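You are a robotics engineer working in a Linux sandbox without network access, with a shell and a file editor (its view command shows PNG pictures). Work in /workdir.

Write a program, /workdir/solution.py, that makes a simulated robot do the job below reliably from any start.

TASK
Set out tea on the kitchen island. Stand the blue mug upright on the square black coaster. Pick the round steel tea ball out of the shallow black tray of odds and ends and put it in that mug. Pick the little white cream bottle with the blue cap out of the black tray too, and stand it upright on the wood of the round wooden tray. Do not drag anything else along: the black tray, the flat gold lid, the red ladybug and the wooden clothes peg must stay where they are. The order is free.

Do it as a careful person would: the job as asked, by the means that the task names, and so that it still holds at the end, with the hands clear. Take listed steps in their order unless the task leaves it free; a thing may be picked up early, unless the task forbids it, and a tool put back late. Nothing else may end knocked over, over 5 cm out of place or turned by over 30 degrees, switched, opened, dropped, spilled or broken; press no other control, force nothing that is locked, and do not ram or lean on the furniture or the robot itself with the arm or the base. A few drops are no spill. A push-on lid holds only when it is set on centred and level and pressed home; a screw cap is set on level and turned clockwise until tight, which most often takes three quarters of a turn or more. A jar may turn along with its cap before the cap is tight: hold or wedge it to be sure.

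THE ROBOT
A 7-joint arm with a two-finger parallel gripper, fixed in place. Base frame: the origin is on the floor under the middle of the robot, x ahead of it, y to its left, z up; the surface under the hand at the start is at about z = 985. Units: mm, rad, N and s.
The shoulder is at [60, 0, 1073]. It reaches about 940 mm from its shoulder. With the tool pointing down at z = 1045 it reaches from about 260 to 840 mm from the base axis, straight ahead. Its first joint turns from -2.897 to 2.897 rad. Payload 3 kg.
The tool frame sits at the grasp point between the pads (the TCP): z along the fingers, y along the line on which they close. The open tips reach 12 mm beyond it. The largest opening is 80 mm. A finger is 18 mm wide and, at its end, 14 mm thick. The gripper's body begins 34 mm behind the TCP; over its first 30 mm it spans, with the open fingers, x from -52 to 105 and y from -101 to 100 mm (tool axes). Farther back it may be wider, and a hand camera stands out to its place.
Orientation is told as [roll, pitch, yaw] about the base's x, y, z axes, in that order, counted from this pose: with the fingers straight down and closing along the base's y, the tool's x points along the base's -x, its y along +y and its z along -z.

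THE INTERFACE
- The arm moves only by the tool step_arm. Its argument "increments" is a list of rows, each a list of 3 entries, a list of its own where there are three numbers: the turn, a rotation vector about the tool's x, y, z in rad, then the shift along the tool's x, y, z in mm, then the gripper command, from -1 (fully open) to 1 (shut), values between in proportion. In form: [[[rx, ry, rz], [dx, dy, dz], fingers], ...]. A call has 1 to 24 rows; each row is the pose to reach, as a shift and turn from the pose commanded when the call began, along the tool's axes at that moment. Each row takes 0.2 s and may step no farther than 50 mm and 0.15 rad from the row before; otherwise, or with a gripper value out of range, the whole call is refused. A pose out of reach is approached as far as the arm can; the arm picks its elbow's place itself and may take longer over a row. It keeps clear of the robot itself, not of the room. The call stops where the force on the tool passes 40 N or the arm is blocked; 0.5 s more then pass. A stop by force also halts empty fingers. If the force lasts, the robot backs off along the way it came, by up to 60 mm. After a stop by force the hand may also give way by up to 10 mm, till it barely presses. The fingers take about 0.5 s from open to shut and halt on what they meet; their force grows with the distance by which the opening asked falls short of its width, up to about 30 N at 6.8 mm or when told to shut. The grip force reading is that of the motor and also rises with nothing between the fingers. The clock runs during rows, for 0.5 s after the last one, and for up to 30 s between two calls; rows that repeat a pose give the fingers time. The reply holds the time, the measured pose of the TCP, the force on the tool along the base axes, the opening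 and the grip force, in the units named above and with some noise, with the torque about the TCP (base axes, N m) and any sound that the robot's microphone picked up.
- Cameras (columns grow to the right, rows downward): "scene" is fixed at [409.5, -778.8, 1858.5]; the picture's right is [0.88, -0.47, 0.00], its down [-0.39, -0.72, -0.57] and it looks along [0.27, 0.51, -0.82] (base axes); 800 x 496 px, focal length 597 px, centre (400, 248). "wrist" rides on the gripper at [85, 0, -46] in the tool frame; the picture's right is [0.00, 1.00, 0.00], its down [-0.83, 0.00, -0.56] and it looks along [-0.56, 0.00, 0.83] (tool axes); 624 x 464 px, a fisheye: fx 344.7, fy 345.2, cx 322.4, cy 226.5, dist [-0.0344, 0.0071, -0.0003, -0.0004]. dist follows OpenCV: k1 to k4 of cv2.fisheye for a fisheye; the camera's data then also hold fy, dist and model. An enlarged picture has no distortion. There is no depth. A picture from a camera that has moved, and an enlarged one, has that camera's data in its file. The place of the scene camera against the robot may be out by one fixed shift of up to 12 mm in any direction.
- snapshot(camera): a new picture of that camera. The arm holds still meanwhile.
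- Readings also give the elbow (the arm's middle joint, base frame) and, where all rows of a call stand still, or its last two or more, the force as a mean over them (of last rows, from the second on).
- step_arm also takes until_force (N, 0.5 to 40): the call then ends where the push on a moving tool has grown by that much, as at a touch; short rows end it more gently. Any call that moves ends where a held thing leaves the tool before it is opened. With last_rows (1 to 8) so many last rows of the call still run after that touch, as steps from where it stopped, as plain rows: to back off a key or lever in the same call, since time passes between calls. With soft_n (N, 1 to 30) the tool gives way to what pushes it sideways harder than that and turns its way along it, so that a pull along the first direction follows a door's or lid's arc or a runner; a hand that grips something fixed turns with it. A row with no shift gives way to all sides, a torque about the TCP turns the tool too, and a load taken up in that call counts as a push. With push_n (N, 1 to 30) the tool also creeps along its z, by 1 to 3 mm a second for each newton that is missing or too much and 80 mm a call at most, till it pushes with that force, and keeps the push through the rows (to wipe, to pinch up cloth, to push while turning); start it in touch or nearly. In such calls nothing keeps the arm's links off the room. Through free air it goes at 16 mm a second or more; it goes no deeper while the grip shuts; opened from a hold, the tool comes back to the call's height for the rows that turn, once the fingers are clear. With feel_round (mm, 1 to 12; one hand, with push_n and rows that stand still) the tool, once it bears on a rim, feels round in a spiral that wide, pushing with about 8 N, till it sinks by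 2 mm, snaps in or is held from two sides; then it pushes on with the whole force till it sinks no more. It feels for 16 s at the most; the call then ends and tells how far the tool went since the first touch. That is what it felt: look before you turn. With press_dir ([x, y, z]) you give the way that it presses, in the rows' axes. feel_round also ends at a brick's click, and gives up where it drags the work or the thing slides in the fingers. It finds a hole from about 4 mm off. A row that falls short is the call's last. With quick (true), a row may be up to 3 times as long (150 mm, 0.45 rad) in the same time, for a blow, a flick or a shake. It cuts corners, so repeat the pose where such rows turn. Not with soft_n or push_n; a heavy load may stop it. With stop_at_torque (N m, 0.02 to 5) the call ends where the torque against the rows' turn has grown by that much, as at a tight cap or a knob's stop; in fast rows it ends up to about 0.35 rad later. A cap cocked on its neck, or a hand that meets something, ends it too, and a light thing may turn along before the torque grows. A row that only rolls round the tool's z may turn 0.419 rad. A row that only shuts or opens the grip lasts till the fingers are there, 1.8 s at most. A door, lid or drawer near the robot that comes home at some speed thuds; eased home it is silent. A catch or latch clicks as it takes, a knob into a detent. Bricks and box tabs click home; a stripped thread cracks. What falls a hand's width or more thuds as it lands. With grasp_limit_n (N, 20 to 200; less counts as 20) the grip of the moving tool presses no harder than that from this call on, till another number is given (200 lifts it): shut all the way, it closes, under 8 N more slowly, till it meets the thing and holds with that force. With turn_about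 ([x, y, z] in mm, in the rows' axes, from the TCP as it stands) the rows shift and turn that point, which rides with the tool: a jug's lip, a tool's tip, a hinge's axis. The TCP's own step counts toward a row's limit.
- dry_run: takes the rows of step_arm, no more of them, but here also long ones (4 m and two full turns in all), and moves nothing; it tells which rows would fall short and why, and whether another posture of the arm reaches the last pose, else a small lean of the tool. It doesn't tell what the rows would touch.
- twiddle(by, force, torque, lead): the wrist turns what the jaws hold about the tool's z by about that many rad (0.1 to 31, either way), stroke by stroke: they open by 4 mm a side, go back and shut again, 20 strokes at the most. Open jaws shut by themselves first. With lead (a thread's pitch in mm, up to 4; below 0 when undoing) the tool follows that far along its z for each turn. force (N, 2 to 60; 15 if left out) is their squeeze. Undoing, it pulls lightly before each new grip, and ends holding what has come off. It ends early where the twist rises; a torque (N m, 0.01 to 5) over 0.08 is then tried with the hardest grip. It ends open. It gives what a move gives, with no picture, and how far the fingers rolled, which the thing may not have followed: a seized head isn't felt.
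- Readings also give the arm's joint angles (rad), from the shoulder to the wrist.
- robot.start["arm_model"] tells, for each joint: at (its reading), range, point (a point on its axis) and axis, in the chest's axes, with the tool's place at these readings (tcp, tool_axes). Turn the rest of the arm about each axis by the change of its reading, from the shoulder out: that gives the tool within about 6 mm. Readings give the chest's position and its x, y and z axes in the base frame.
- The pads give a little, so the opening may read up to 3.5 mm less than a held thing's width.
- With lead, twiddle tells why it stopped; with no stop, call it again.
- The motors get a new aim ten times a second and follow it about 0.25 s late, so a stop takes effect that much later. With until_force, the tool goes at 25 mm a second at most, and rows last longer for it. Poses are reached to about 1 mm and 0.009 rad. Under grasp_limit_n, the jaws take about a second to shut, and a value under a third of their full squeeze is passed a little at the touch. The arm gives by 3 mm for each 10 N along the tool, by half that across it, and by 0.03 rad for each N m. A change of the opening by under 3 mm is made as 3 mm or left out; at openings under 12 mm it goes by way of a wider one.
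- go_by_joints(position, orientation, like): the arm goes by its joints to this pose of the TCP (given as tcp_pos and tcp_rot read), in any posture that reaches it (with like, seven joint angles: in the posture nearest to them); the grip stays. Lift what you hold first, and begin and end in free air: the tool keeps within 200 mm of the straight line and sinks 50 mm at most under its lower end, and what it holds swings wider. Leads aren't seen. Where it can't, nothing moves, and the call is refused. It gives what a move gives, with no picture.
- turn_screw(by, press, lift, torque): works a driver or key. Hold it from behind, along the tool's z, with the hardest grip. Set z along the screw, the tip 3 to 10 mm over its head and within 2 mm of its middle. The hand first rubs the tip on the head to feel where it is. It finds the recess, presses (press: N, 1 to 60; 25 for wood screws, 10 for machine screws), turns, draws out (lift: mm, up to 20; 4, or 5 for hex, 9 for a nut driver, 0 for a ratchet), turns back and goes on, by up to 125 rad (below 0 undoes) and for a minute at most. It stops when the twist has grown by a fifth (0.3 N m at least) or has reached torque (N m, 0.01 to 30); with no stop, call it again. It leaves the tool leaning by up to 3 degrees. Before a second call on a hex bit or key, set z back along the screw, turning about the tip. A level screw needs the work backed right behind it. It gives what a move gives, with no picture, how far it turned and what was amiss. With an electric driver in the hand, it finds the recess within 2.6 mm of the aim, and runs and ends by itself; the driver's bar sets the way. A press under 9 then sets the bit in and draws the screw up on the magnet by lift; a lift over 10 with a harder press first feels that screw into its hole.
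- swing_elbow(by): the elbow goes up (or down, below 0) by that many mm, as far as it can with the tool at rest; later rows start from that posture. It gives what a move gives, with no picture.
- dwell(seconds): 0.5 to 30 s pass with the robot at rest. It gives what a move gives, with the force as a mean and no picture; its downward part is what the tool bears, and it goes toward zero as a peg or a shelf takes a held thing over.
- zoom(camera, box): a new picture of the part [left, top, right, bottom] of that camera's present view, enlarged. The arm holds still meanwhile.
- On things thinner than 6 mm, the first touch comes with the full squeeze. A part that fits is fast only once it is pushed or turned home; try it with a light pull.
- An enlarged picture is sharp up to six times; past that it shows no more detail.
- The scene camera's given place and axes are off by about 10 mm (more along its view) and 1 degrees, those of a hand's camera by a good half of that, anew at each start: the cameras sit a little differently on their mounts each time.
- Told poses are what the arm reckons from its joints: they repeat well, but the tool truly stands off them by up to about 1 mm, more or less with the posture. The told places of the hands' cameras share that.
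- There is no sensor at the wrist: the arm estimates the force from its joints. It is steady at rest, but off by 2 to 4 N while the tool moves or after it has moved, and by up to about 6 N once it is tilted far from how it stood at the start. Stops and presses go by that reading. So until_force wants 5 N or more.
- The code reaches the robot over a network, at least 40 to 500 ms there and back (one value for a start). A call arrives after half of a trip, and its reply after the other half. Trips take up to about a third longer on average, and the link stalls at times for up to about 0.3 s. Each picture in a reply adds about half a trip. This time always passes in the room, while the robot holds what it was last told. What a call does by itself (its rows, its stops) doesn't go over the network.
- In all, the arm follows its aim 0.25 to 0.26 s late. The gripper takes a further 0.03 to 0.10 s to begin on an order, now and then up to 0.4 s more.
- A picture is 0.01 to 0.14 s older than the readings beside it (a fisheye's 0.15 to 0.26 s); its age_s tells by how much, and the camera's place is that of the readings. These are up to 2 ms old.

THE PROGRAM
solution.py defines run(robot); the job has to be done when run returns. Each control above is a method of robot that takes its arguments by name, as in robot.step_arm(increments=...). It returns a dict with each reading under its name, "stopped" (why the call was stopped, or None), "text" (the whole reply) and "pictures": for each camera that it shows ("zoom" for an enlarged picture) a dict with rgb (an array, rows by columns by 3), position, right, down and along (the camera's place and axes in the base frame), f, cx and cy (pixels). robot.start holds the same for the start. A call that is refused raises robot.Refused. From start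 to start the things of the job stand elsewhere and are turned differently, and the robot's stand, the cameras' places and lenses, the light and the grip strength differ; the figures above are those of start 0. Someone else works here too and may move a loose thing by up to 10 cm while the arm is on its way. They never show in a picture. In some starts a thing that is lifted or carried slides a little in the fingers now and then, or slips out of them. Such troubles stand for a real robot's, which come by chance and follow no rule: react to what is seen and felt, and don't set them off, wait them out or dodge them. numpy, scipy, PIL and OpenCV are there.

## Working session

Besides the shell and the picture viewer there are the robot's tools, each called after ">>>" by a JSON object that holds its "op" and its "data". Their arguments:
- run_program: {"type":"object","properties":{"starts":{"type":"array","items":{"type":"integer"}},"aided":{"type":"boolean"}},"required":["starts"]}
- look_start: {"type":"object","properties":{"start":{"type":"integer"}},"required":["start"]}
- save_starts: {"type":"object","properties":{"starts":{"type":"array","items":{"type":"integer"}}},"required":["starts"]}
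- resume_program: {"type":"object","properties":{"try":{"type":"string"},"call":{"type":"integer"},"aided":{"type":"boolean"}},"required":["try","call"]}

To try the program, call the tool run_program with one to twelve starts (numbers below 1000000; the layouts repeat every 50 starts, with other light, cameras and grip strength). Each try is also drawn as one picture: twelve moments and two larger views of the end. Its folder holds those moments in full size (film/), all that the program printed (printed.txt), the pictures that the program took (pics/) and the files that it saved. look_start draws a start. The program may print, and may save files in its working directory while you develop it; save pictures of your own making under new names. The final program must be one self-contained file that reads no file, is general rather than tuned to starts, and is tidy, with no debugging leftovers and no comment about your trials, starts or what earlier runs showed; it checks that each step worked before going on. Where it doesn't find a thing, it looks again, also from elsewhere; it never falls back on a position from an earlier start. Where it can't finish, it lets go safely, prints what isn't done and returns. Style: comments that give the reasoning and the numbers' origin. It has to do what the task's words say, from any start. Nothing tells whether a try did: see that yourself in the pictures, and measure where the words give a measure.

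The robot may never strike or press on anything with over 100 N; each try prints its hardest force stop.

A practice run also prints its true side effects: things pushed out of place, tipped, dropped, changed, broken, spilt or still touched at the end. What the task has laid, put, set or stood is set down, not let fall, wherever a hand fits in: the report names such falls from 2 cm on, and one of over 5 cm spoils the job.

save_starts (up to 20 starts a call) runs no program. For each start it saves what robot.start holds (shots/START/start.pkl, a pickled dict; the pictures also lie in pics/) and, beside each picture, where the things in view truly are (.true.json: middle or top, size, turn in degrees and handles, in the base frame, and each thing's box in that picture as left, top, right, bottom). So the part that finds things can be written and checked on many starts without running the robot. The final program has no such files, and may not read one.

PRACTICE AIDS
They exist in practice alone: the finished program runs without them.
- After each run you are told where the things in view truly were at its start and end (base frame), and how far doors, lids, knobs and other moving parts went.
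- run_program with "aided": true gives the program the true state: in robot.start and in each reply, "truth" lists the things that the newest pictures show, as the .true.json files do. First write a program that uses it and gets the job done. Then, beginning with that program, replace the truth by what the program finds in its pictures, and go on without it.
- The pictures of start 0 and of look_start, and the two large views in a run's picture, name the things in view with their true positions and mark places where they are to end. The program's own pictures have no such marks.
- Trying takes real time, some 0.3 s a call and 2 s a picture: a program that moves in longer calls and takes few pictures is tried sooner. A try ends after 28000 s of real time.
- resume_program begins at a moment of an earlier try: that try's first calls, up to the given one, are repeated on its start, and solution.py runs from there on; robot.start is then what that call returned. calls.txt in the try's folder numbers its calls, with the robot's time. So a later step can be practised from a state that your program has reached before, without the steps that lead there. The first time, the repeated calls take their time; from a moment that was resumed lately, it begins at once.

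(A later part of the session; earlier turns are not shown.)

>>> {"op": "run_program", "data": {"starts": [15,16,3], "aided": true}}

```text
start 15: the program ran to its end; ended at 337 s after 161 calls; force stops 0; side effects: none; picture: runs/016_start15/film.png
truly, at the start (base frame, mm): mug middle [416.0, 563.0, 1031.0], turned -147.0 degrees; slate coaster middle [209.0, 705.0, 1020.0], turned 61.0 degrees; tea ball middle [315.0, 392.0, 1009.0], turned 45.0 degrees; miniature bottle middle [367.0, 457.0, 1051.0], turned 45.0 degrees; wooden turntable tray middle [125.0, 768.0, 1002.0], turned 41.0 degrees; canning lid middle [272.0, 348.0, 990.0], turned 45.0 degrees; ladybug magnet middle [324.0, 440.0, 998.0], turned 45.0 degrees; clothes peg middle [383.0, 402.0, 994.0], turned 45.0 degrees; black drip tray middle [315.0, 392.0, 997.0], turned 45.0 degrees; dried flower bunch middle [181.0, 810.0, 1182.0], turned 41.0 degrees
truly, at the end (base frame, mm): mug middle [383.0, 588.0, 1031.0], turned -149.0 degrees; slate coaster middle [209.0, 705.0, 1020.0], turned 61.0 degrees; tea ball middle [315.0, 392.0, 1009.0], turned 45.0 degrees; miniature bottle middle [367.0, 457.0, 1051.0], turned 45.0 degrees; wooden turntable tray middle [125.0, 768.0, 1002.0], turned 41.0 degrees; canning lid middle [272.0, 348.0, 990.0], turned 45.0 degrees; ladybug magnet middle [324.0, 440.0, 998.0], turned 45.0 degrees; clothes peg middle [383.0, 402.0, 994.0], turned 45.0 degrees; black drip tray middle [315.0, 392.0, 997.0], turned 45.0 degrees; dried flower bunch middle [181.0, 810.0, 1182.0], turned 41.0 degrees; orange vase middle [181.0, 810.0, 1107.0], turned 41.0 degrees; woven place mat middle [146.0, 759.0, 986.0], turned 41.0 degrees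; jar candle middle [76.0, 778.0, 1063.0], turned 41.0 degrees

start 16: the program ran to its end; ended at 268 s after 161 calls; force stops 0; side effects: none; picture: runs/016_start16/film.png
truly, at the start (base frame, mm): mug middle [144.0, 347.0, 1031.0], turned 108.0 degrees; slate coaster middle [610.0, 220.0, 1020.0], turned -119.0 degrees; tea ball middle [504.0, 532.0, 1009.0], turned -135.0 degrees; miniature bottle middle [453.0, 467.0, 1051.0], turned -135.0 degrees; wooden turntable tray middle [695.0, 156.0, 1002.0], turned -139.0 degrees; canning lid middle [548.0, 576.0, 990.0], turned -135.0 degrees; ladybug magnet middle [496.0, 484.0, 998.0], turned -135.0 degrees; clothes peg middle [437.0, 522.0, 994.0], turned -135.0 degrees; black drip tray middle [504.0, 532.0, 997.0], turned -135.0 degrees
truly, at the end (base frame, mm): mug middle [177.0, 327.0, 1031.0], turned 130.0 degrees; slate coaster middle [610.0, 220.0, 1020.0], turned -119.0 degrees; tea ball middle [504.0, 532.0, 1009.0], turned -135.0 degrees; miniature bottle middle [453.0, 467.0, 1051.0], turned -135.0 degrees; wooden turntable tray middle [695.0, 156.0, 1002.0], turned -139.0 degrees; canning lid middle [548.0, 576.0, 990.0], turned -135.0 degrees; ladybug magnet middle [496.0, 484.0, 998.0], turned -135.0 degrees; clothes peg middle [437.0, 522.0, 994.0], turned -135.0 degrees; black drip tray middle [504.0, 532.0, 997.0], turned -135.0 degrees

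start 3: the program ran to its end; ended at 276 s after 148 calls; force stops 1, the hardest at 40 N; side effects: mug tipped; picture: runs/016_start3/film.png
truly, at the start (base frame, mm): mug middle [420.0, 663.0, 1031.0], turned -115.0 degrees; slate coaster middle [124.0, 719.0, 1020.0], turned 61.0 degrees; tea ball middle [230.0, 407.0, 1009.0], turned 45.0 degrees; miniature bottle middle [282.0, 472.0, 1051.0], turned 45.0 degrees; wooden turntable tray middle [40.0, 783.0, 1002.0], turned 41.0 degrees; canning lid middle [186.0, 363.0, 990.0], turned 45.0 degrees; ladybug magnet middle [238.0, 455.0, 998.0], turned 45.0 degrees; clothes peg middle [297.0, 417.0, 994.0], turned 45.0 degrees; black drip tray middle [230.0, 407.0, 997.0], turned 45.0 degrees
truly, at the end (base frame, mm): mug middle [331.0, 685.0, 1017.0], turned -78.0 degrees; slate coaster middle [124.0, 719.0, 1020.0], turned 61.0 degrees; tea ball middle [230.0, 407.0, 1009.0], turned 45.0 degrees; miniature bottle middle [282.0, 472.0, 1051.0], turned 45.0 degrees; wooden turntable tray middle [40.0, 783.0, 1002.0], turned 41.0 degrees; canning lid middle [186.0, 363.0, 990.0], turned 45.0 degrees; ladybug magnet middle [238.0, 455.0, 998.0], turned 45.0 degrees; clothes peg middle [297.0, 417.0, 994.0], turned 45.0 degrees; black drip tray middle [230.0, 407.0, 997.0], turned 45.0 degrees; dried flower bunch middle [96.0, 825.0, 1182.0], turned 41.0 degrees; orange vase middle [96.0, 825.0, 1107.0], turned 41.0 degrees; woven place mat middle [60.0, 774.0, 986.0], turned 41.0 degrees; jar candle middle [-9.0, 793.0, 1063.0], turned 41.0 degrees
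```

```bash
cd /workdir && for s in 15 16 3; do echo == $s; grep -E "CYCLE|Error|Trouble" runs/016_start$s/out.txt | cut -c1-170; done
```

```text
== 15
CYCLE 0 lean 40 | lift w 6.4 d [ 1  1 -1] tilt 2 | carry w 6.4 d [ 2  2 -1] tilt 2 end tilt 0
CYCLE 1 lean 0 | lift w 5.8 d [ 1  1 -1] tilt 2 | carry w 5.8 d [ 0  1 -1] tilt 1 end tilt 0
CYCLE 2 lean 40 | lift w 6.4 d [ 2  2 -2] tilt 2 | carry w 6.2 d [ 2  1 -4] tilt 2 end tilt 0
CYCLE 3 lean 0 | lift w 5.9 d [ 1  1 -2] tilt 2 | carry w 5.9 d [ 1  2 -2] tilt 2 end tilt 0
CYCLE 4 lean 40 | lift w 6.2 d [ 2  1 -2] tilt 2 | carry w 6.2 d [ 2  1 -5] tilt 2 end tilt 0
CYCLE 5 lean 0 | lift w 5.8 d [ 0  2 -3] tilt 2 | carry w 5.8 d [ 0  1 -2] tilt 2 end tilt 0
CYCLE 6 lean 40 | lift w 6.4 d [ 1  1 -1] tilt 2 | carry w 6.4 d [ 2  2 -2] tilt 2 end tilt 0
CYCLE 7 lean 0 | lift w 5.7 d [ 0  2 -3] tilt 2 | carry w 5.7 d [ 1  2 -2] tilt 2 end tilt 0
CYCLE 8 lean 40 | lift w 6.4 d [ 1  1 -2] tilt 2 | carry w 6.2 d [ 2  2 -4] tilt 2 end tilt 0
CYCLE 9 lean 0 | lift w 5.8 d [ 1  2 -2] tilt 2 | carry w 5.8 d [ 1  2 -2] tilt 2 end tilt 0
== 16
CYCLE 0 lean 40 | lift w 6.2 d [ 2  0 -2] tilt 2 | carry w 6.2 d [2 0 0] tilt 1 end tilt 0
CYCLE 1 lean 0 | lift w 5.2 d [-1 -2 -1] tilt 2 | carry w 5.2 d [-1 -1 -1] tilt 2 end tilt 0
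CYCLE 2 lean 40 | lift w 6.2 d [ 2  0 -1] tilt 2 | carry w 6.2 d [ 2  0 -1] tilt 2 end tilt 0
CYCLE 3 lean 0 | lift w 5.8 d [ 1  0 -2] tilt 2 | carry w 5.6 d [ 1 -1 -1] tilt 1 end tilt 0
CYCLE 4 lean 40 | lift w 4.8 d [  5  -1 -19] tilt 5 | carry w 3.8 d [  5  -4 -21] tilt 5 end tilt 0
CYCLE 5 lean 0 | lift w 4.2 d [ 2  0 -7] tilt 2 | carry w 4.2 d [ 2  0 -7] tilt 2 end tilt 0
CYCLE 6 lean 40 | lift w 5.8 d [ 2  2 -2] tilt 2 | carry w 5.8 d [ 2  1 -2] tilt 2 end tilt 0
CYCLE 7 lean 0 | lift w 4.2 d [ 0 -1 -1] tilt 2 | carry w 4.2 d [ 0 -2 -7] tilt 2 end tilt 0
CYCLE 8 lean 40 | lift w 5.6 d [ 2  1 -1] tilt 2 | carry w 5.6 d [ 2  1 -1] tilt 2 end tilt 0
CYCLE 9 lean 0 | lift w 4.8 d [  1  -5 -18] tilt 6 | carry w 4.2 d [  0  -3 -17] tilt 2 end tilt 0
== 3
CYCLE 0 lean 40 | lift w 6.2 d [ 1  3 -3] tilt 2 | carry w 6.2 d [ 1  3 -2] tilt 2 end tilt 0
CYCLE 1 lean 0 | lift w 5.6 d [-1  0 -2] tilt 2 | carry w 5.3 d [-2  1 -3] tilt 1 end tilt 0
CYCLE 2 lean 40 | lift w 6.2 d [ 1  5 -6] tilt 4 | carry w 5.9 d [ 0  6 -8] tilt 6 end tilt 0
CYCLE 3 lean 0 | lift w 5.9 d [-2  0 -2] tilt 2 | carry w 5.3 d [-1  0 -5] tilt 2 end tilt 0
CYCLE 4 lean 40 | lift w 6.2 d [ 1  2 -2] tilt 2 | carry w 6.2 d [ 1  4 -5] tilt 3 end tilt 0
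CYCLE 5 lean 0 | lift w 5.6 d [ 0  0 -2] tilt 2 | carry w 5.6 d [ 1  0 -1] tilt 2 end tilt 0
CYCLE 6 lean 40 | lift w 6.2 d [ 1  2 -2] tilt 2 | carry w 6.2 d [ 1  3 -2] tilt 2 end tilt 0
CYCLE 7 lean 0 | lift w 5.9 d [ 1 -1 -1] tilt 2 | carry w 5.9 d [1 0 0] tilt 2 end tilt 0
CYCLE 8 lean 40 | lift w 6.4 d [ 2  2 -3] tilt 2 LOST  stopped in row 4: the fo end tilt 87
```

```bash
cd /workdir; ls; wc -l src/*; cat build.sh; cat src/a_head.py
```

```text
build.sh
dev
pics
runs
shots
solution.py
src
start0
   75 src/a_head.py
  290 src/b_see.py
  229 src/c_move.py
  577 src/d_job.py
   43 src/x1.py
   54 src/z_dev.py
 1268 total
#!/bin/sh
cd /workdir/src; cat a_head.py b_see.py c_move.py d_job.py $@ > ../solution.py; python -m pyflakes ../solution.py 2>/dev/null; python -c "import ast;ast.parse(open('/workdir/solution.py').read())"; wc -l ../solution.py
"""Set out tea: the bottle onto the wooden tray, the tea ball into the mug, the mug onto the coaster.

The bottle goes first, because it stands in the hand's way over the ball. The ball goes in while the mug is
still on the island, because the flowers hang over the coaster. Things are found by fitting their outlines to
the pictures, and each is looked at again just before it is touched and after it has been left.

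Units are mm, rad and N, in the base frame.
A place is [x, y, z of the thing's foot, turn]. A pose of the tool is [x, y, z, roll, pitch, yaw].
"""
from collections import namedtuple
from contextlib import suppress

import cv2
import numpy as np
from scipy.ndimage import map_coordinates
from scipy.spatial.transform import Rotation

# The island's height is given with the task; the other measures are those of the things themselves.
ISLAND = 985.0
TRAY_FLOOR, TRAY_RIM = ISLAND + 4, ISLAND + 25
TRAY_SIZE = np.array([213.0, 122.0])        # along the inner edge of the rim
WOOD, WOOD_RADIUS = ISLAND + 31, 165.0
COASTER_SIDE, COASTER_THICKNESS = 90.0, 8.0
MUG_RADIUS, MUG_HEIGHT, MUG_FLOOR = 40.0, 92.0, 6.0
HANDLE = np.array([(52, 77), (62, 77), (70, 69), (73, 52), (70, 35), (60, 27)], float)  # (out from axis, up)
BOTTLE_RADIUS, BOTTLE_HEIGHT = 17.0, 125.0
BALL_RADIUS = 20.0

UP = np.array([0.0, 0.0, 1.0])


class Trouble(Exception):
    """A step did not go as planned; the job looks again and starts that step anew."""


class Stuck(Trouble):
    """A step has no way, or its thing is not to be seen: it has to wait till the other steps are done."""


def unit(v):
    return v / np.maximum(np.linalg.norm(v, axis=-1, keepdims=True), 1e-9)


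def dot(a, b):
    return (a * b).sum(-1, keepdims=True)


def wrap(angle):
    return (angle + np.pi) % (2 * np.pi) - np.pi


def heading(angle):
    return np.stack([np.cos(angle), np.sin(angle), np.zeros_like(angle)], -1)


def circle(count):
    return np.arange(count) * 2 * np.pi / count


def apart(a, b):
    """Distance in the plan view."""
    return np.linalg.norm(a[..., :2] - b[..., :2], axis=-1)


def combinations(*choices):
    return [grid.ravel() for grid in np.meshgrid(*choices, indexing="ij")]


def patch(centre, radius, step):
    """Grid points [x, y] that fill a circle."""
    ticks = step * np.arange(-int(radius / step), int(radius / step) + 1)
    points = np.stack(combinations(ticks, ticks), 1)
    return centre[:2] + points[np.hypot(*points.T) <= radius]
```

```bash
cd /workdir; cat src/b_see.py
```

```text
# ---------------------------------------------------------------------------------------------- seeing

def colour_cast(rgb):
    """The camera's tint in log colour: the commonest near-grey among the brighter, unclipped pixels."""
    pixels = cv2.GaussianBlur(rgb, (0, 0), 1.5)[::2, ::2].reshape(-1, 3).astype(float)
    pixels = pixels[pixels.max(1) < 248]
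    tints = np.log(pixels[pixels.mean(1) >= np.median(pixels.mean(1))] + 8)
    tints -= tints[:, 1:2]
    cast = np.zeros(3)
    for width in (0.1, 0.07, 0.05, 0.05):
        weights = np.exp(-0.5 * ((tints - cast) ** 2).sum(1) / width ** 2) + 1e-12
        cast = weights @ tints / weights.sum()
    return cast


class View:
    """A picture that can be read at points of the room.

    `mount` corrects the told place of the camera: a shift and a turn in the camera's own axes. All views of
    one camera share that array, so a calibration holds for earlier views too.
    """

    def __init__(self, picture, cast, mount):
        self.mount = mount
        self.told_eye = np.array(picture["position"], float)
        self.told_axes = np.array([picture[key] for key in ("right", "down", "along")], float)
        self.focal = np.array([picture["f"], picture.get("fy", picture["f"])])
        self.centre = np.array([picture["cx"], picture["cy"]])
        self.fisheye = picture.get("dist")

        # Differences of log colours don't change with the brightness; the 8 quiets the grain in the dark.
        rgb = cv2.GaussianBlur(picture["rgb"].astype(np.float32), (0, 0), 0.7)
        logs = np.log(rgb + 8) - cast.astype(np.float32)
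        r, g, b = np.moveaxis(logs, 2, 0)
        light = (r + g + b) / 3
        gold = np.clip(np.minimum(g - b, g - b - 2 * (r - g - 0.2)), 0, 1)
        self.channels = {
            "light": light,
            "dark": -light,
            "blue": np.clip(np.minimum(b - r, 3 * np.minimum(g - r + 0.02, b - g)), -0.05, 0.6),
            "red": np.clip(r - np.maximum(g, b) - 0.3, 0, 1),
            "gold": gold,
            "gold or glare": gold + 0.4 * light,
            "orange": np.clip(np.minimum(r - g, g - b), 0, 1),
            "tan": np.clip(r - b, 0, 0.3) + 0.5 * np.minimum(light - np.percentile(light, 85) + 0.25, 0),
            "white": light - 2 * np.abs(r - b - 0.08),
            "grey": np.clip((0.5 - np.ptp(logs, axis=2)) / 0.2, 0, 1),
        }
        # The direction of edges, as cosine and sine of twice its angle, so that it is the same whichever side
        # is the brighter. The square root evens out the grain, which stays under a slope of 0.15 a pixel.
        even = np.sqrt(cv2.GaussianBlur(rgb, (0, 0), 0.7))
        dx, dy = cv2.Sobel(even, -1, 1, 0) / 8, cv2.Sobel(even, -1, 0, 1) / 8
        xx, yy, xy = [cv2.GaussianBlur(part.mean(2), (0, 0), 1.2) for part in (dx * dx, dy * dy, dx * dy)]
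        self.channels["edge cos"] = (xx - yy) / (xx + yy + 0.15 ** 2)
        self.channels["edge sin"] = 2 * xy / (xx + yy + 0.15 ** 2)

    @property
    def eye(self):
        return self.told_eye + self.mount[:3] @ self.told_axes

    @property
    def axes(self):
        return Rotation.from_rotvec(self.mount[3:]).as_matrix() @ self.told_axes

    def project(self, points):
        seen = (points - self.eye) @ self.axes.T
        if self.fisheye is None:
            scale = 1 / np.maximum(seen[..., 2], 1e-3)
        else:
            off_axis = np.hypot(seen[..., 0], seen[..., 1]) + 1e-9
            angle = np.minimum(np.arctan2(off_axis, seen[..., 2]), 1.5)
            scale = angle * np.polyval([*self.fisheye[::-1], 1], angle * angle) / off_axis
        return seen[..., :2] * scale[..., None] * self.focal + self.centre

    def read(self, channel, points):
        """The channel's value where the points show; NaN outside the picture."""
        pixels = self.project(points)
        return map_coordinates(self.channels[channel], [pixels[..., 1], pixels[..., 0]], order=1, cval=np.nan)

    def shows(self, points):
        return np.isfinite(self.read("light", np.atleast_2d(points)))

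    def pixel_size(self, points):
        return np.linalg.norm(points - self.eye, axis=-1, keepdims=True) / self.focal[0]

    def step_down(self, channel, points, outward, gap):
        """By how much the channel falls across an outline, from `gap` inside it to `gap` outside."""
        return np.nan_to_num(self.read(channel, points - gap * outward) - self.read(channel, points + gap * outward))

    def edge_across(self, points, outward):
        """1 where an edge runs along the outline, -1 where one crosses it, 0 where there is none."""
        x, y = np.moveaxis(unit(self.project(points + outward) - self.project(points)), -1, 0)
        return np.nan_to_num(self.read("edge cos", points) * (x * x - y * y) + self.read("edge sin", points) * 2 * x * y)


# An outline is a function of places and the eye. It gives points on the thing's silhouette and, for each, the
# direction out of the thing, square to the line of sight.

def prism(corners, normals, low, high):
    """An upright prism shows its lower edge on the side of the eye and its upper edge on the far side."""
    def outline(places, eye):
        x, y = heading(places[..., 3:]), heading(places[..., 3:] + np.pi / 2)
        points = places[..., None, :3] + corners[:, :1] * x + corners[:, 1:2] * y
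        out = normals[:, :1] * x + normals[:, 1:2] * y
        points = points + np.where(dot(eye - points, out) > 0, low, high) * UP
        return points, unit(np.cross(np.cross(UP, out), eye - points))
    return outline


def disc(radius, low, high, count, facing=1):
    return prism(radius * heading(circle(count)), facing * heading(circle(count)), low, high)


def slab(size, low, high, count):
    along, half = np.linspace(-0.4, 0.4, count), np.full(count, 0.5)     # short of the rounded corners
    corners = np.vstack([np.c_[along, half], np.c_[along, -half], np.c_[half, along], np.c_[-half, along]])
    return prism(corners * size, np.repeat([[0, 1], [0, -1], [1, 0], [-1, 0]], count, 0), low, high)


def flanks(radius, low, high, count):
    """The two lines along which the sight grazes an upright cylinder."""
    def outline(places, eye):
        to_eye = (eye - places[..., None, :3]) * [1, 1, 0]
        cos = radius / np.maximum(np.linalg.norm(to_eye, axis=-1, keepdims=True), radius)
        sin = np.repeat([1, -1], count)[:, None] * np.sqrt(1 - cos * cos)
        out = cos * unit(to_eye) + sin * unit(np.cross(UP, to_eye))
        heights = np.where(cos < 1, np.tile(np.linspace(low, high, count), 2)[:, None], high)
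        return places[..., None, :3] + radius * out + heights * UP, out
    return outline


def sphere(radius, height, count):
    def outline(places, eye):
        centre = places[..., None, :3] + height * UP
        to_eye = unit(eye - centre)
        side = unit(np.cross([1, 0, 0], to_eye))
        out = np.cos(circle(count))[:, None] * side + np.sin(circle(count))[:, None] * np.cross(to_eye, side)
        return centre + radius * out, out
    return outline


def joined(*parts):
    def outline(places, eye):
        points, outward = zip(*[part(places, eye) for part in parts])
        return np.concatenate(points, -2), np.concatenate(outward, -2)
    return outline


# How a thing looks: its outline; the channel that marks it and the step in it that counts as a full edge; how
# far to either side of the outline that is read; the height to aim at; the share of a perfect match that counts
# as found, about midway between the thing and clutter; the turn after which it looks the same (0 if round);
# and what must show beside the outline (channel, value, how far inside it; outside if below 0).
Look = namedtuple("Look", "outline channel contrast gap height enough period fills", defaults=(0, ()))
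LOOKS = {
    # The inner edge of the blue rim against the white inside is the one line that shows from every side.
    "mug": Look(disc(36.7, 93, 93, 32, facing=-1), "blue", 0.15, 1.7, 92, 0.6),
    "bottle": Look(joined(disc(8.5, 107.7, 126.2, 16), flanks(8.5, 111, 122, 3)), "blue", 0.2, 2, 115, 0.65),
    # Polished steel has no colour of its own, so the ball is told by the direction of its edge.
    "ball": Look(sphere(20.5, 20.5, 32), None, None, 1.5, 20, 0.55, fills=[("grey", 1, 8)]),
    "flange": Look(disc(21.7, 21.7, 21.7, 24), "light", 0.45, 1.5, 20, 0.65, fills=[("grey", 1, 8)]),
    "lid": Look(disc(34.8, 3.8, 5, 32), "gold or glare", 0.25, 4, 4, 0.65, fills=[("gold", 0.15, 12), ("grey", 1, -8)]),
    "ladybug": Look(sphere(15, 4, 24), "red", 0.25, 4, 4, 0.6),
    "tray": Look(slab(TRAY_SIZE, 22, 25, 10), "dark", 0.3, 4, 25, 0.45, period=np.pi),
    "coaster": Look(slab(COASTER_SIDE, 3.5, 7.7, 8), "dark", 0.5, 4, 8, 0.7, period=np.pi / 2),
    "wood": Look(disc(WOOD_RADIUS, 17, 31, 48), "tan", 0.12, 8, 31, 0.4),
    "vase": Look(joined(flanks(40, 25, 145, 9), disc(37, 3, 160, 8)), "orange", 0.12, 8, 90, 0.65,
                 fills=[("orange", 0.2, 25)]),
    "candle": Look(joined(flanks(45, 20, 85, 5), disc(44, 3, 94, 16)), "white", 0.15, 6, 50, 0.7),
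}


def match(view, look, places):
    """How well the picture fits the thing at each of the places: 1 if its whole outline shows."""
    points, outward = look.outline(places, view.eye)
    if look.channel is None:
        fit = view.edge_across(points, outward).mean(-1)
    else:
        gap = np.maximum(look.gap, 1.1 * view.pixel_size(places[..., None, :3]))
        fit = np.clip(view.step_down(look.channel, points, outward, gap) / look.contrast, -0.5, 1).mean(-1)
    for channel, value, depth in look.fills:
        inside = view.read(channel, points[..., ::3, :] - depth * outward[..., ::3, :])
        fit = fit * np.nan_to_num(np.minimum(inside / value, 1), nan=1).mean(-1)
    return fit


def edges(view, look, place, reach):
    """The outline, how far outside of it the picture's edge lies at each point, and how clear that edge is."""
    points, outward = look.outline(place, view.eye)
    pixel = view.pixel_size(points).mean()
    span = max(reach * look.gap, 2.5 * pixel)
    offsets, gap = np.linspace(-span, span, 25), max(pixel, span / 5)
    steps = view.step_down(look.channel, points[:, None] + offsets[:, None] * outward[:, None], outward[:, None], gap)
    top = steps.max(1)
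    near_top = np.abs(offsets - offsets[steps.argmax(1), None]) <= 2 * gap
    peak = np.maximum(steps - 0.7 * top[:, None], 0) * near_top + 1e-12
    return points, outward, peak @ offsets / peak.sum(1), np.clip(top / look.contrast - 0.2, 0, 1)


def robust_fit(equations, stiffness, rest=0.0):
    """Least squares over (rows, values, weights) that lets go of outliers; `stiffness` draws it toward `rest`."""
    rows, values, clarity = [np.concatenate(part) for part in zip(*equations)]
    weights = clarity
    for _ in range(8):
        solution = np.linalg.solve(rows.T @ (rows * weights[:, None]) + np.diag(stiffness),
                                   rows.T @ (weights * values) + stiffness * rest)
        misfit = np.abs(values - rows @ solution)
        weights = clarity / (1 + (misfit / max(2.5 * np.median(misfit), 0.2)) ** 2) ** 2
    return solution


def sharpen(views, look, place):
    """Bring a place from the search grid to a fraction of a pixel."""
    place = place.copy()
    if look.channel is None:        # the middle of the match's plateau
        near = patch(place, 4, 0.5)
        fits = sum(match(view, look, np.c_[near, np.tile(place[2:], (len(near), 1))]) for view in views)
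        place[:2] = np.average(near, 0, np.exp(20 * (fits - fits.max()) / len(views)))
        return place
    for reach in (2, 1.2, 1):
        equations = []
        for view in views:
            points, outward, offset, clarity = edges(view, look, place, reach)
            turning = np.cross(points - place[:3], outward)[:, 2] * (look.period > 0)
            equations.append((np.c_[outward[:, :2], turning], offset, clarity))
        place[[0, 1, 3]] += robust_fit(equations, np.full(3, 0.05))
    return place


def find(views, name, around, radius, level, enough=None):
    """The named thing's place within `radius` of `around`, or None. `level` is the height of its foot, or a
    function that gives it for points [x, y]."""
    look = LOOKS[name]
    points = patch(around, radius, 1.2 * look.gap)
    points = np.c_[points, level(points) if callable(level) else np.full(len(points), level)]
    points = points[np.any([view.shows(points + look.height * UP) for view in views], 0)]
    if not len(points):
        return None
    turns = np.arange(0, look.period, np.radians(5)) if look.period else [0.0]
    places = np.c_[np.repeat(points, len(turns), 0), np.tile(turns, len(points))]
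    batches = np.array_split(places, len(places) // 2000 + 1)
    best = places[np.concatenate([sum(match(view, look, batch) for view in views) for batch in batches]).argmax()]
    views = [view for view in views if view.shows(best[:3] + look.height * UP)[0]]
    place = sharpen(views, look, best)
    score = max(match(view, look, place) for view in views)     # other things may hide it in some views
    return place if score >= (enough or look.enough) else None


def calibrate(views, places):
    """Find how the hand camera really sits on its mount, and correct the views and the rough `places`.

    Things of known height must show at one place from all sides. The task gives the mount's error as some
    5 mm, more along the view, and half a degree; that is the prior.
    """
    mount, count = views[0].mount, 2 * len(places)
    stiffness = np.r_[0.3 / np.array([4, 4, 9, 0.008, 0.008, 0.008]) ** 2, np.full(count, 1e-4)]
    for radius in (40, 12, 5):
        equations = []
        for index, (name, place) in enumerate(places.items()):
            for view in views:
                seen = find([view], name, place, radius, place[2])
                if seen is not None:
                    points, outward, offset, clarity = edges(view, LOOKS[name], seen, 1)
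                    rows = np.c_[-outward @ view.axes.T, np.cross(points - view.eye, outward) @ view.axes.T,
                                 np.zeros((len(points), count))]
                    rows[:, 6 + 2 * index:8 + 2 * index] = outward[:, :2]
                    equations.append((rows, offset + outward @ (seen - place)[:3], clarity))
        if len(equations) < 5:      # two numbers a sighting, against the mount's six and two things' places
            raise Trouble("too few things in sight to calibrate the hand camera")
        change = robust_fit(equations, stiffness, np.r_[-mount, np.zeros(count)])
        mount += change[:6]
        for place, shift in zip(places.values(), change[6:].reshape(-1, 2)):
            place[:2] += shift


def handle_direction(views, mug):
    """Where the handle points, or None if it doesn't show. Only sight lines that miss the mug's body count."""
    angles = circle(120)
    points = mug[:3] + HANDLE[:, :1] * heading(angles)[:, None] + HANDLE[:, 1:] * UP
    votes = np.zeros(len(angles))
    for view in views:
        beside = np.ones(points.shape[:2], bool)
        for z in mug[2] + np.linspace(0, MUG_HEIGHT, 12):
            crossing = view.eye + (points - view.eye) * (z - view.eye[2]) / (points[..., 2:] - view.eye[2])
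            beside &= apart(crossing, mug) > MUG_RADIUS + 3
        blue = np.clip(view.read("blue", points) / 0.12 - 1, -1, 1)
        votes += (np.nan_to_num(blue) * beside).sum(1)
    votes = sum(np.roll(votes, shift) for shift in (-1, 0, 1)) / 3       # the handle is some 9 degrees wide
    return angles[votes.argmax()] if votes.max() >= 2 else None
```

```bash
cd /workdir; cat src/c_move.py
```

```text
# ---------------------------------------------------------------------------------------------- the arm

# From the task's description of the robot and the joint axes of its arm model.
SHOULDER = np.array([60.0, 0.0, 1073.0])
UPPER_ARM, FOREARM, FOREARM_CRANK = 326.6, 392.8, 0.212
WRIST_BACK, WRIST_SIDE = 207.4, 88.0        # from the TCP back along the tool, then across to the wrist joint
CAMERA = np.array([85.0, 0.0, -46.0])
YAWS = circle(36)
AMPLE_ROOM, LEAST_ROOM = 15.0, 3.0      # on the way; places are known to some 2 mm, and the arm cuts corners

# The mast on the robot's stand and the box on its top (x, y, radius, bottom, top), measured in scene pictures.
MAST = [(-150, 180, 40, 0, 1430), (-120, 180, 110, 1420, 1650)]

# Balls (x, y, z, radius) in the tool frame that cover the gripper's body, its camera and the wrist.
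HAND = np.array([(0, y, -52, 18) for y in np.linspace(-84, 84, 11)]
                + [(x, y, z, 20) for x in (-11, 11) for z in (-76, -98) for y in np.linspace(-82, 82, 7)]
                + [(-41, 0, -54, 18), (-41, 0, -70, 18), (93, 0, -64, 26), (55, 0, -88, 16), (0, 75, -125, 18),
                   (-42, -42, -135, 32), (-60, -60, -135, 24)]
                + [(0, 0, z, 50) for z in (-135, -175, -215, -240)], float)
NOTHING = np.zeros((0, 4))


def fingers(opening):
    """Balls that cover the tips (18 x 14 mm, to 12 mm beyond the TCP) and the knuckles above them."""
    tip = [(x, opening / 2 + y, 9, 3) for x in (-6.5, 0, 6.5) for y in (2.5, 12)] + [(0, opening / 2 + 16, -16, 11)]
    return np.vstack([tip, np.array(tip) * [1, -1, 1, 1]])


def tool_axes(poses):
    return Rotation.from_euler("xyz", poses[..., 3:]).as_matrix() @ np.diag([-1.0, 1.0, -1.0])


def pose_at(point, yaw, lean=0.0, roll=0.0):
    """Poses whose fingers lean toward the direction `yaw`, away from the camera.

    The yaw is unwrapped round the middle of the last joint's range, 45 degrees past the way the arm points,
    so that a plain blend of two poses never winds that joint through its stop.
    """
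    x, y, z, yaw, lean, roll = np.broadcast_arrays(*np.moveaxis(np.asarray(point, float), -1, 0), yaw, lean, roll)
    middle = np.arctan2(y, x - SHOULDER[0]) + np.pi / 4
    return np.stack([x, y, z, roll, -lean, middle + wrap(yaw - middle)], -1)


def shifted(poses, shift):
    return np.concatenate([poses[..., :3] + shift, poses[..., 3:]], -1)


def backed_off(poses, distance=20):
    """Drawn back along the fingers and raised by 40 mm."""
    return shifted(poses, 40 * UP - distance * tool_axes(poses)[..., 2])


def in_hand(balls, pose):
    """Balls given in the base frame, as they ride in the tool frame once gripped at `pose`."""
    return np.c_[(balls[:, :3] - pose[:3]) @ tool_axes(pose), balls[:, 3]]


def riding(balls, poses):
    return poses[:, None, :3] + np.einsum("nij,kj->nki", tool_axes(poses), balls[:, :3])


def arm_shape(poses):
    """Balls along the arm in its elbow-up posture (centres, radii), and how far it is from its limits (mm)."""
    axes = tool_axes(poses)
    along = axes[:, :, 2]
    hub = poses[:, :3] - WRIST_BACK * along
    forearm = unit(hub - SHOULDER)
    for _ in range(4):      # the wrist's offset and the forearm's direction depend on each other
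        link = unit(forearm - dot(forearm, along) * along)
        wrist = hub - WRIST_SIDE * link
        span, out = np.linalg.norm(wrist - SHOULDER, axis=1, keepdims=True), unit(wrist - SHOULDER)
        up = unit(UP - out[:, 2:] * out)
        drop = np.arccos(np.clip((span ** 2 + FOREARM ** 2 - UPPER_ARM ** 2) / (2 * span * FOREARM), -1, 1))
        forearm = np.cos(drop + FOREARM_CRANK) * out - np.sin(drop + FOREARM_CRANK) * up
    elbow = wrist - FOREARM * (np.cos(drop) * out - np.sin(drop) * up)
    bend = np.arccos(np.clip(dot(forearm, along), -1, 1))
    twist = wrap(np.arctan2(dot(link, axes[:, :, 1]), -dot(link, axes[:, :, 0])) + np.pi / 4)
    left = unit(np.cross(forearm, along))
    centres = np.stack([wrist, wrist + 85 * left, wrist + 85 * left - 80 * forearm,
                        wrist + 60 * left - 160 * forearm, wrist - 240 * forearm, elbow], 1)
    radii = np.array([58, 48, 45, 50, 60, 80])
    # The stretched arm spans 719 mm. Near the last two joints' stops, or with a straight wrist, the robot would
    # swing its elbow down toward the island; a hundredth of a radian counts as a millimetre. It dodges its own
    # mast by itself, which gains it some 45 mm.
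    slack = np.min([2 * (714 - span), span - 260, 100 * (bend - 0.25), 100 * (2.9 - bend),
                    100 * (2.62 - np.abs(twist)), 2 * (clearance(centres, radii, MAST)[:, None] + 45)], 0)
    return centres, radii, slack[:, 0]


def clearance(centres, radii, obstacles):
    """The least gap between sets of balls and upright cylinders (x, y, radius, bottom, top)."""
    least = np.full(centres.shape[:-1], np.inf)
    for x, y, radius, bottom, top in obstacles:
        across = np.hypot(centres[..., 0] - x, centres[..., 1] - y) - radius
        over = np.maximum(centres[..., 2] - top, bottom - centres[..., 2])
        gap = np.hypot(np.maximum(across, 0), np.maximum(over, 0)) + np.minimum(np.maximum(across, over), 0)
        least = np.minimum(least, gap)
    return (least - radii).min(-1)


def room(poses, obstacles, load=NOTHING):
    """The margin at each pose, in mm, to the obstacles and to the arm's limits; below 0 it can't be taken."""
    balls = np.vstack([HAND, load])
    centres, radii, slack = arm_shape(poses)
    return np.min([slack, clearance(centres, radii, obstacles),
                   clearance(riding(balls, poses), balls[:, 3], obstacles)], 0)


def length(a, b):
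    """How far the hand goes between two poses; its rim is some 100 mm from the TCP."""
    return np.linalg.norm((b - a)[..., :3], axis=-1) + 100 * np.linalg.norm((b - a)[..., 3:], axis=-1)


def rows_through(poses, step):
    """Poses along straight legs, at most `step` mm and 0.12 rad apart (a row may turn by 0.15)."""
    legs = []
    for a, b in zip(poses, poses[1:]):
        count = int(np.ceil(max(1, np.linalg.norm((b - a)[:3]) / step, np.abs(b - a)[3:].sum() / 0.12)))
        legs.append(np.linspace(a, b, count + 1)[1:])
    return np.vstack(legs)


def least_room(starts, ends, obstacles, load):
    """The least margin along each of the straight legs."""
    starts, ends = np.broadcast_arrays(np.atleast_2d(starts), ends)
    poses = np.linspace(starts, ends, 3 + int(length(starts, ends).max() / 20), axis=1)
    return room(poses.reshape(-1, 6), obstacles, load).reshape(len(starts), -1).min(1)


def ways_out(pose, obstacles, load, keep_lean):
    """Poses that the hand can go to straight from this one, and the margin on the way to each.

    It rises, and draws back toward the shoulder or along its fingers. As the pose itself may be in a tight spot,
    a way that gets no tighter counts as free.
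    """
    inward = np.arctan2(*(SHOULDER - pose[:3])[1::-1])
    rise, back, angle, straighten = combinations(
        [0, 40, 90, 160, 260], [0, 60, 130, 220], [inward, inward - 0.9, inward + 0.9, pose[5] + np.pi],
        [0] if keep_lean else [0, 1])
    poses = shifted(np.tile(pose, (len(rise), 1)), rise[:, None] * UP + back[:, None] * heading(angle))
    poses[:, 3:5] *= 1 - straighten[:, None]
    poses = np.unique(poses, axis=0)
    margins, tight = least_room(pose, poses, obstacles, load), room(pose[None], obstacles, load)[0] - 2
    passable = margins >= min(LEAST_ROOM, tight)
    return poses[passable], np.where(margins >= tight, AMPLE_ROOM, np.minimum(margins, AMPLE_ROOM))[passable]


def route(start, goal, obstacles, load, keep_lean):
    """Corners of a short and roomy way to the goal, or None. `keep_lean` is for a load that has to stay upright.

    The hand gets clear at either end first, and turns on the leg between the two.
    """
    (outs, out_room), (ins, in_room) = (ways_out(end, obstacles, load, keep_lean) for end in (start, goal))
    i, j = combinations(range(len(outs)), range(len(ins)))
    outs, ins, end_room = outs[i], ins[j], np.minimum(out_room[i], in_room[j])
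    order = np.argsort(length(start, outs) + length(outs, ins) + length(ins, goal) - 50 * end_room)
    order = order[np.unique(np.geomspace(1, len(order), 900).astype(int)) - 1]      # all short ways, few long ones
    best, way = LEAST_ROOM, None
    for batch in np.array_split(order, len(order) // 20 + 1):
        margins = np.minimum(least_room(outs[batch], ins[batch], obstacles, load), end_room[batch])
        if margins.max() > best:
            best, way = margins.max(), [outs[batch[margins.argmax()]], ins[batch[margins.argmax()]], goal]
        if best == AMPLE_ROOM:
            break
    return way


class Arm:
    """Moves to poses of the base frame. Each call starts from the measured pose, so that no error adds up."""

    def __init__(self, robot):
        self.robot = robot
        self.opening = 80.0
        self.take(robot.start)

    def take(self, readings):
        self.readings = readings
        roll, pitch, yaw = readings["tcp_rot"]
        self.pose = pose_at(readings["tcp_pos"], yaw, -pitch, roll)
        self.width = readings["gripper_width"]

    def send(self, rows, **options):
        """Run the rows; gives why the robot stopped, or None."""
        for first in range(0, len(rows), 24):
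            part, axes = rows[first:first + 24], tool_axes(self.pose)
            turns = Rotation.from_matrix(axes.T @ tool_axes(part)).as_rotvec()
            shifts = (part[:, :3] - self.pose[:3]) @ axes
            grip = 1 - self.opening / 40
            self.take(self.robot.step_arm(
                increments=[[turn.tolist(), shift.tolist(), grip] for turn, shift in zip(turns, shifts)], **options))
            if self.readings["stopped"]:
                return self.readings["stopped"]
            miss = self.pose - part[-1]
            if np.linalg.norm(miss[:3]) > 6 or np.abs(wrap(miss[3:])).max() > 0.05:
                raise Trouble("the arm fell short of its aim")
        return None

    def move(self, *goals, step=40):
        """Move through free air. The last pose is repeated, as the arm and its pictures lag by 0.25 s each."""
        stopped = self.send(rows_through([self.pose, *goals, goals[-1]], step))
        if stopped:
            raise Trouble(f"the arm was stopped: {stopped}")

    def feel(self, goal, force):
        """Move slowly toward the goal; True if something was touched on the way.

        The force reading wanders by 2 to 4 N in motion, so a touch counts only if it comes again at the same
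        place after the tool has drawn back a little.
        """
        touch, back = None, 3 * unit((self.pose - goal)[:3])
        for _ in range(5):
            stopped = self.send(rows_through([self.pose, goal], 3), until_force=force)
            if not stopped:
                return False
            if "left the tool" in stopped:
                raise Trouble(f"the arm was stopped: {stopped}")
            if touch is not None and np.linalg.norm(self.pose[:3] - touch) < 1.5:
                break
            touch = self.pose[:3]
            self.move(shifted(self.pose, back))
        return True

    def grip(self, opening):
        """Set the fingers and give them the 0.6 s that they need; gives the width that they then have."""
        self.opening = opening
        self.send(np.tile(self.pose, (3, 1)))
        return self.width
```

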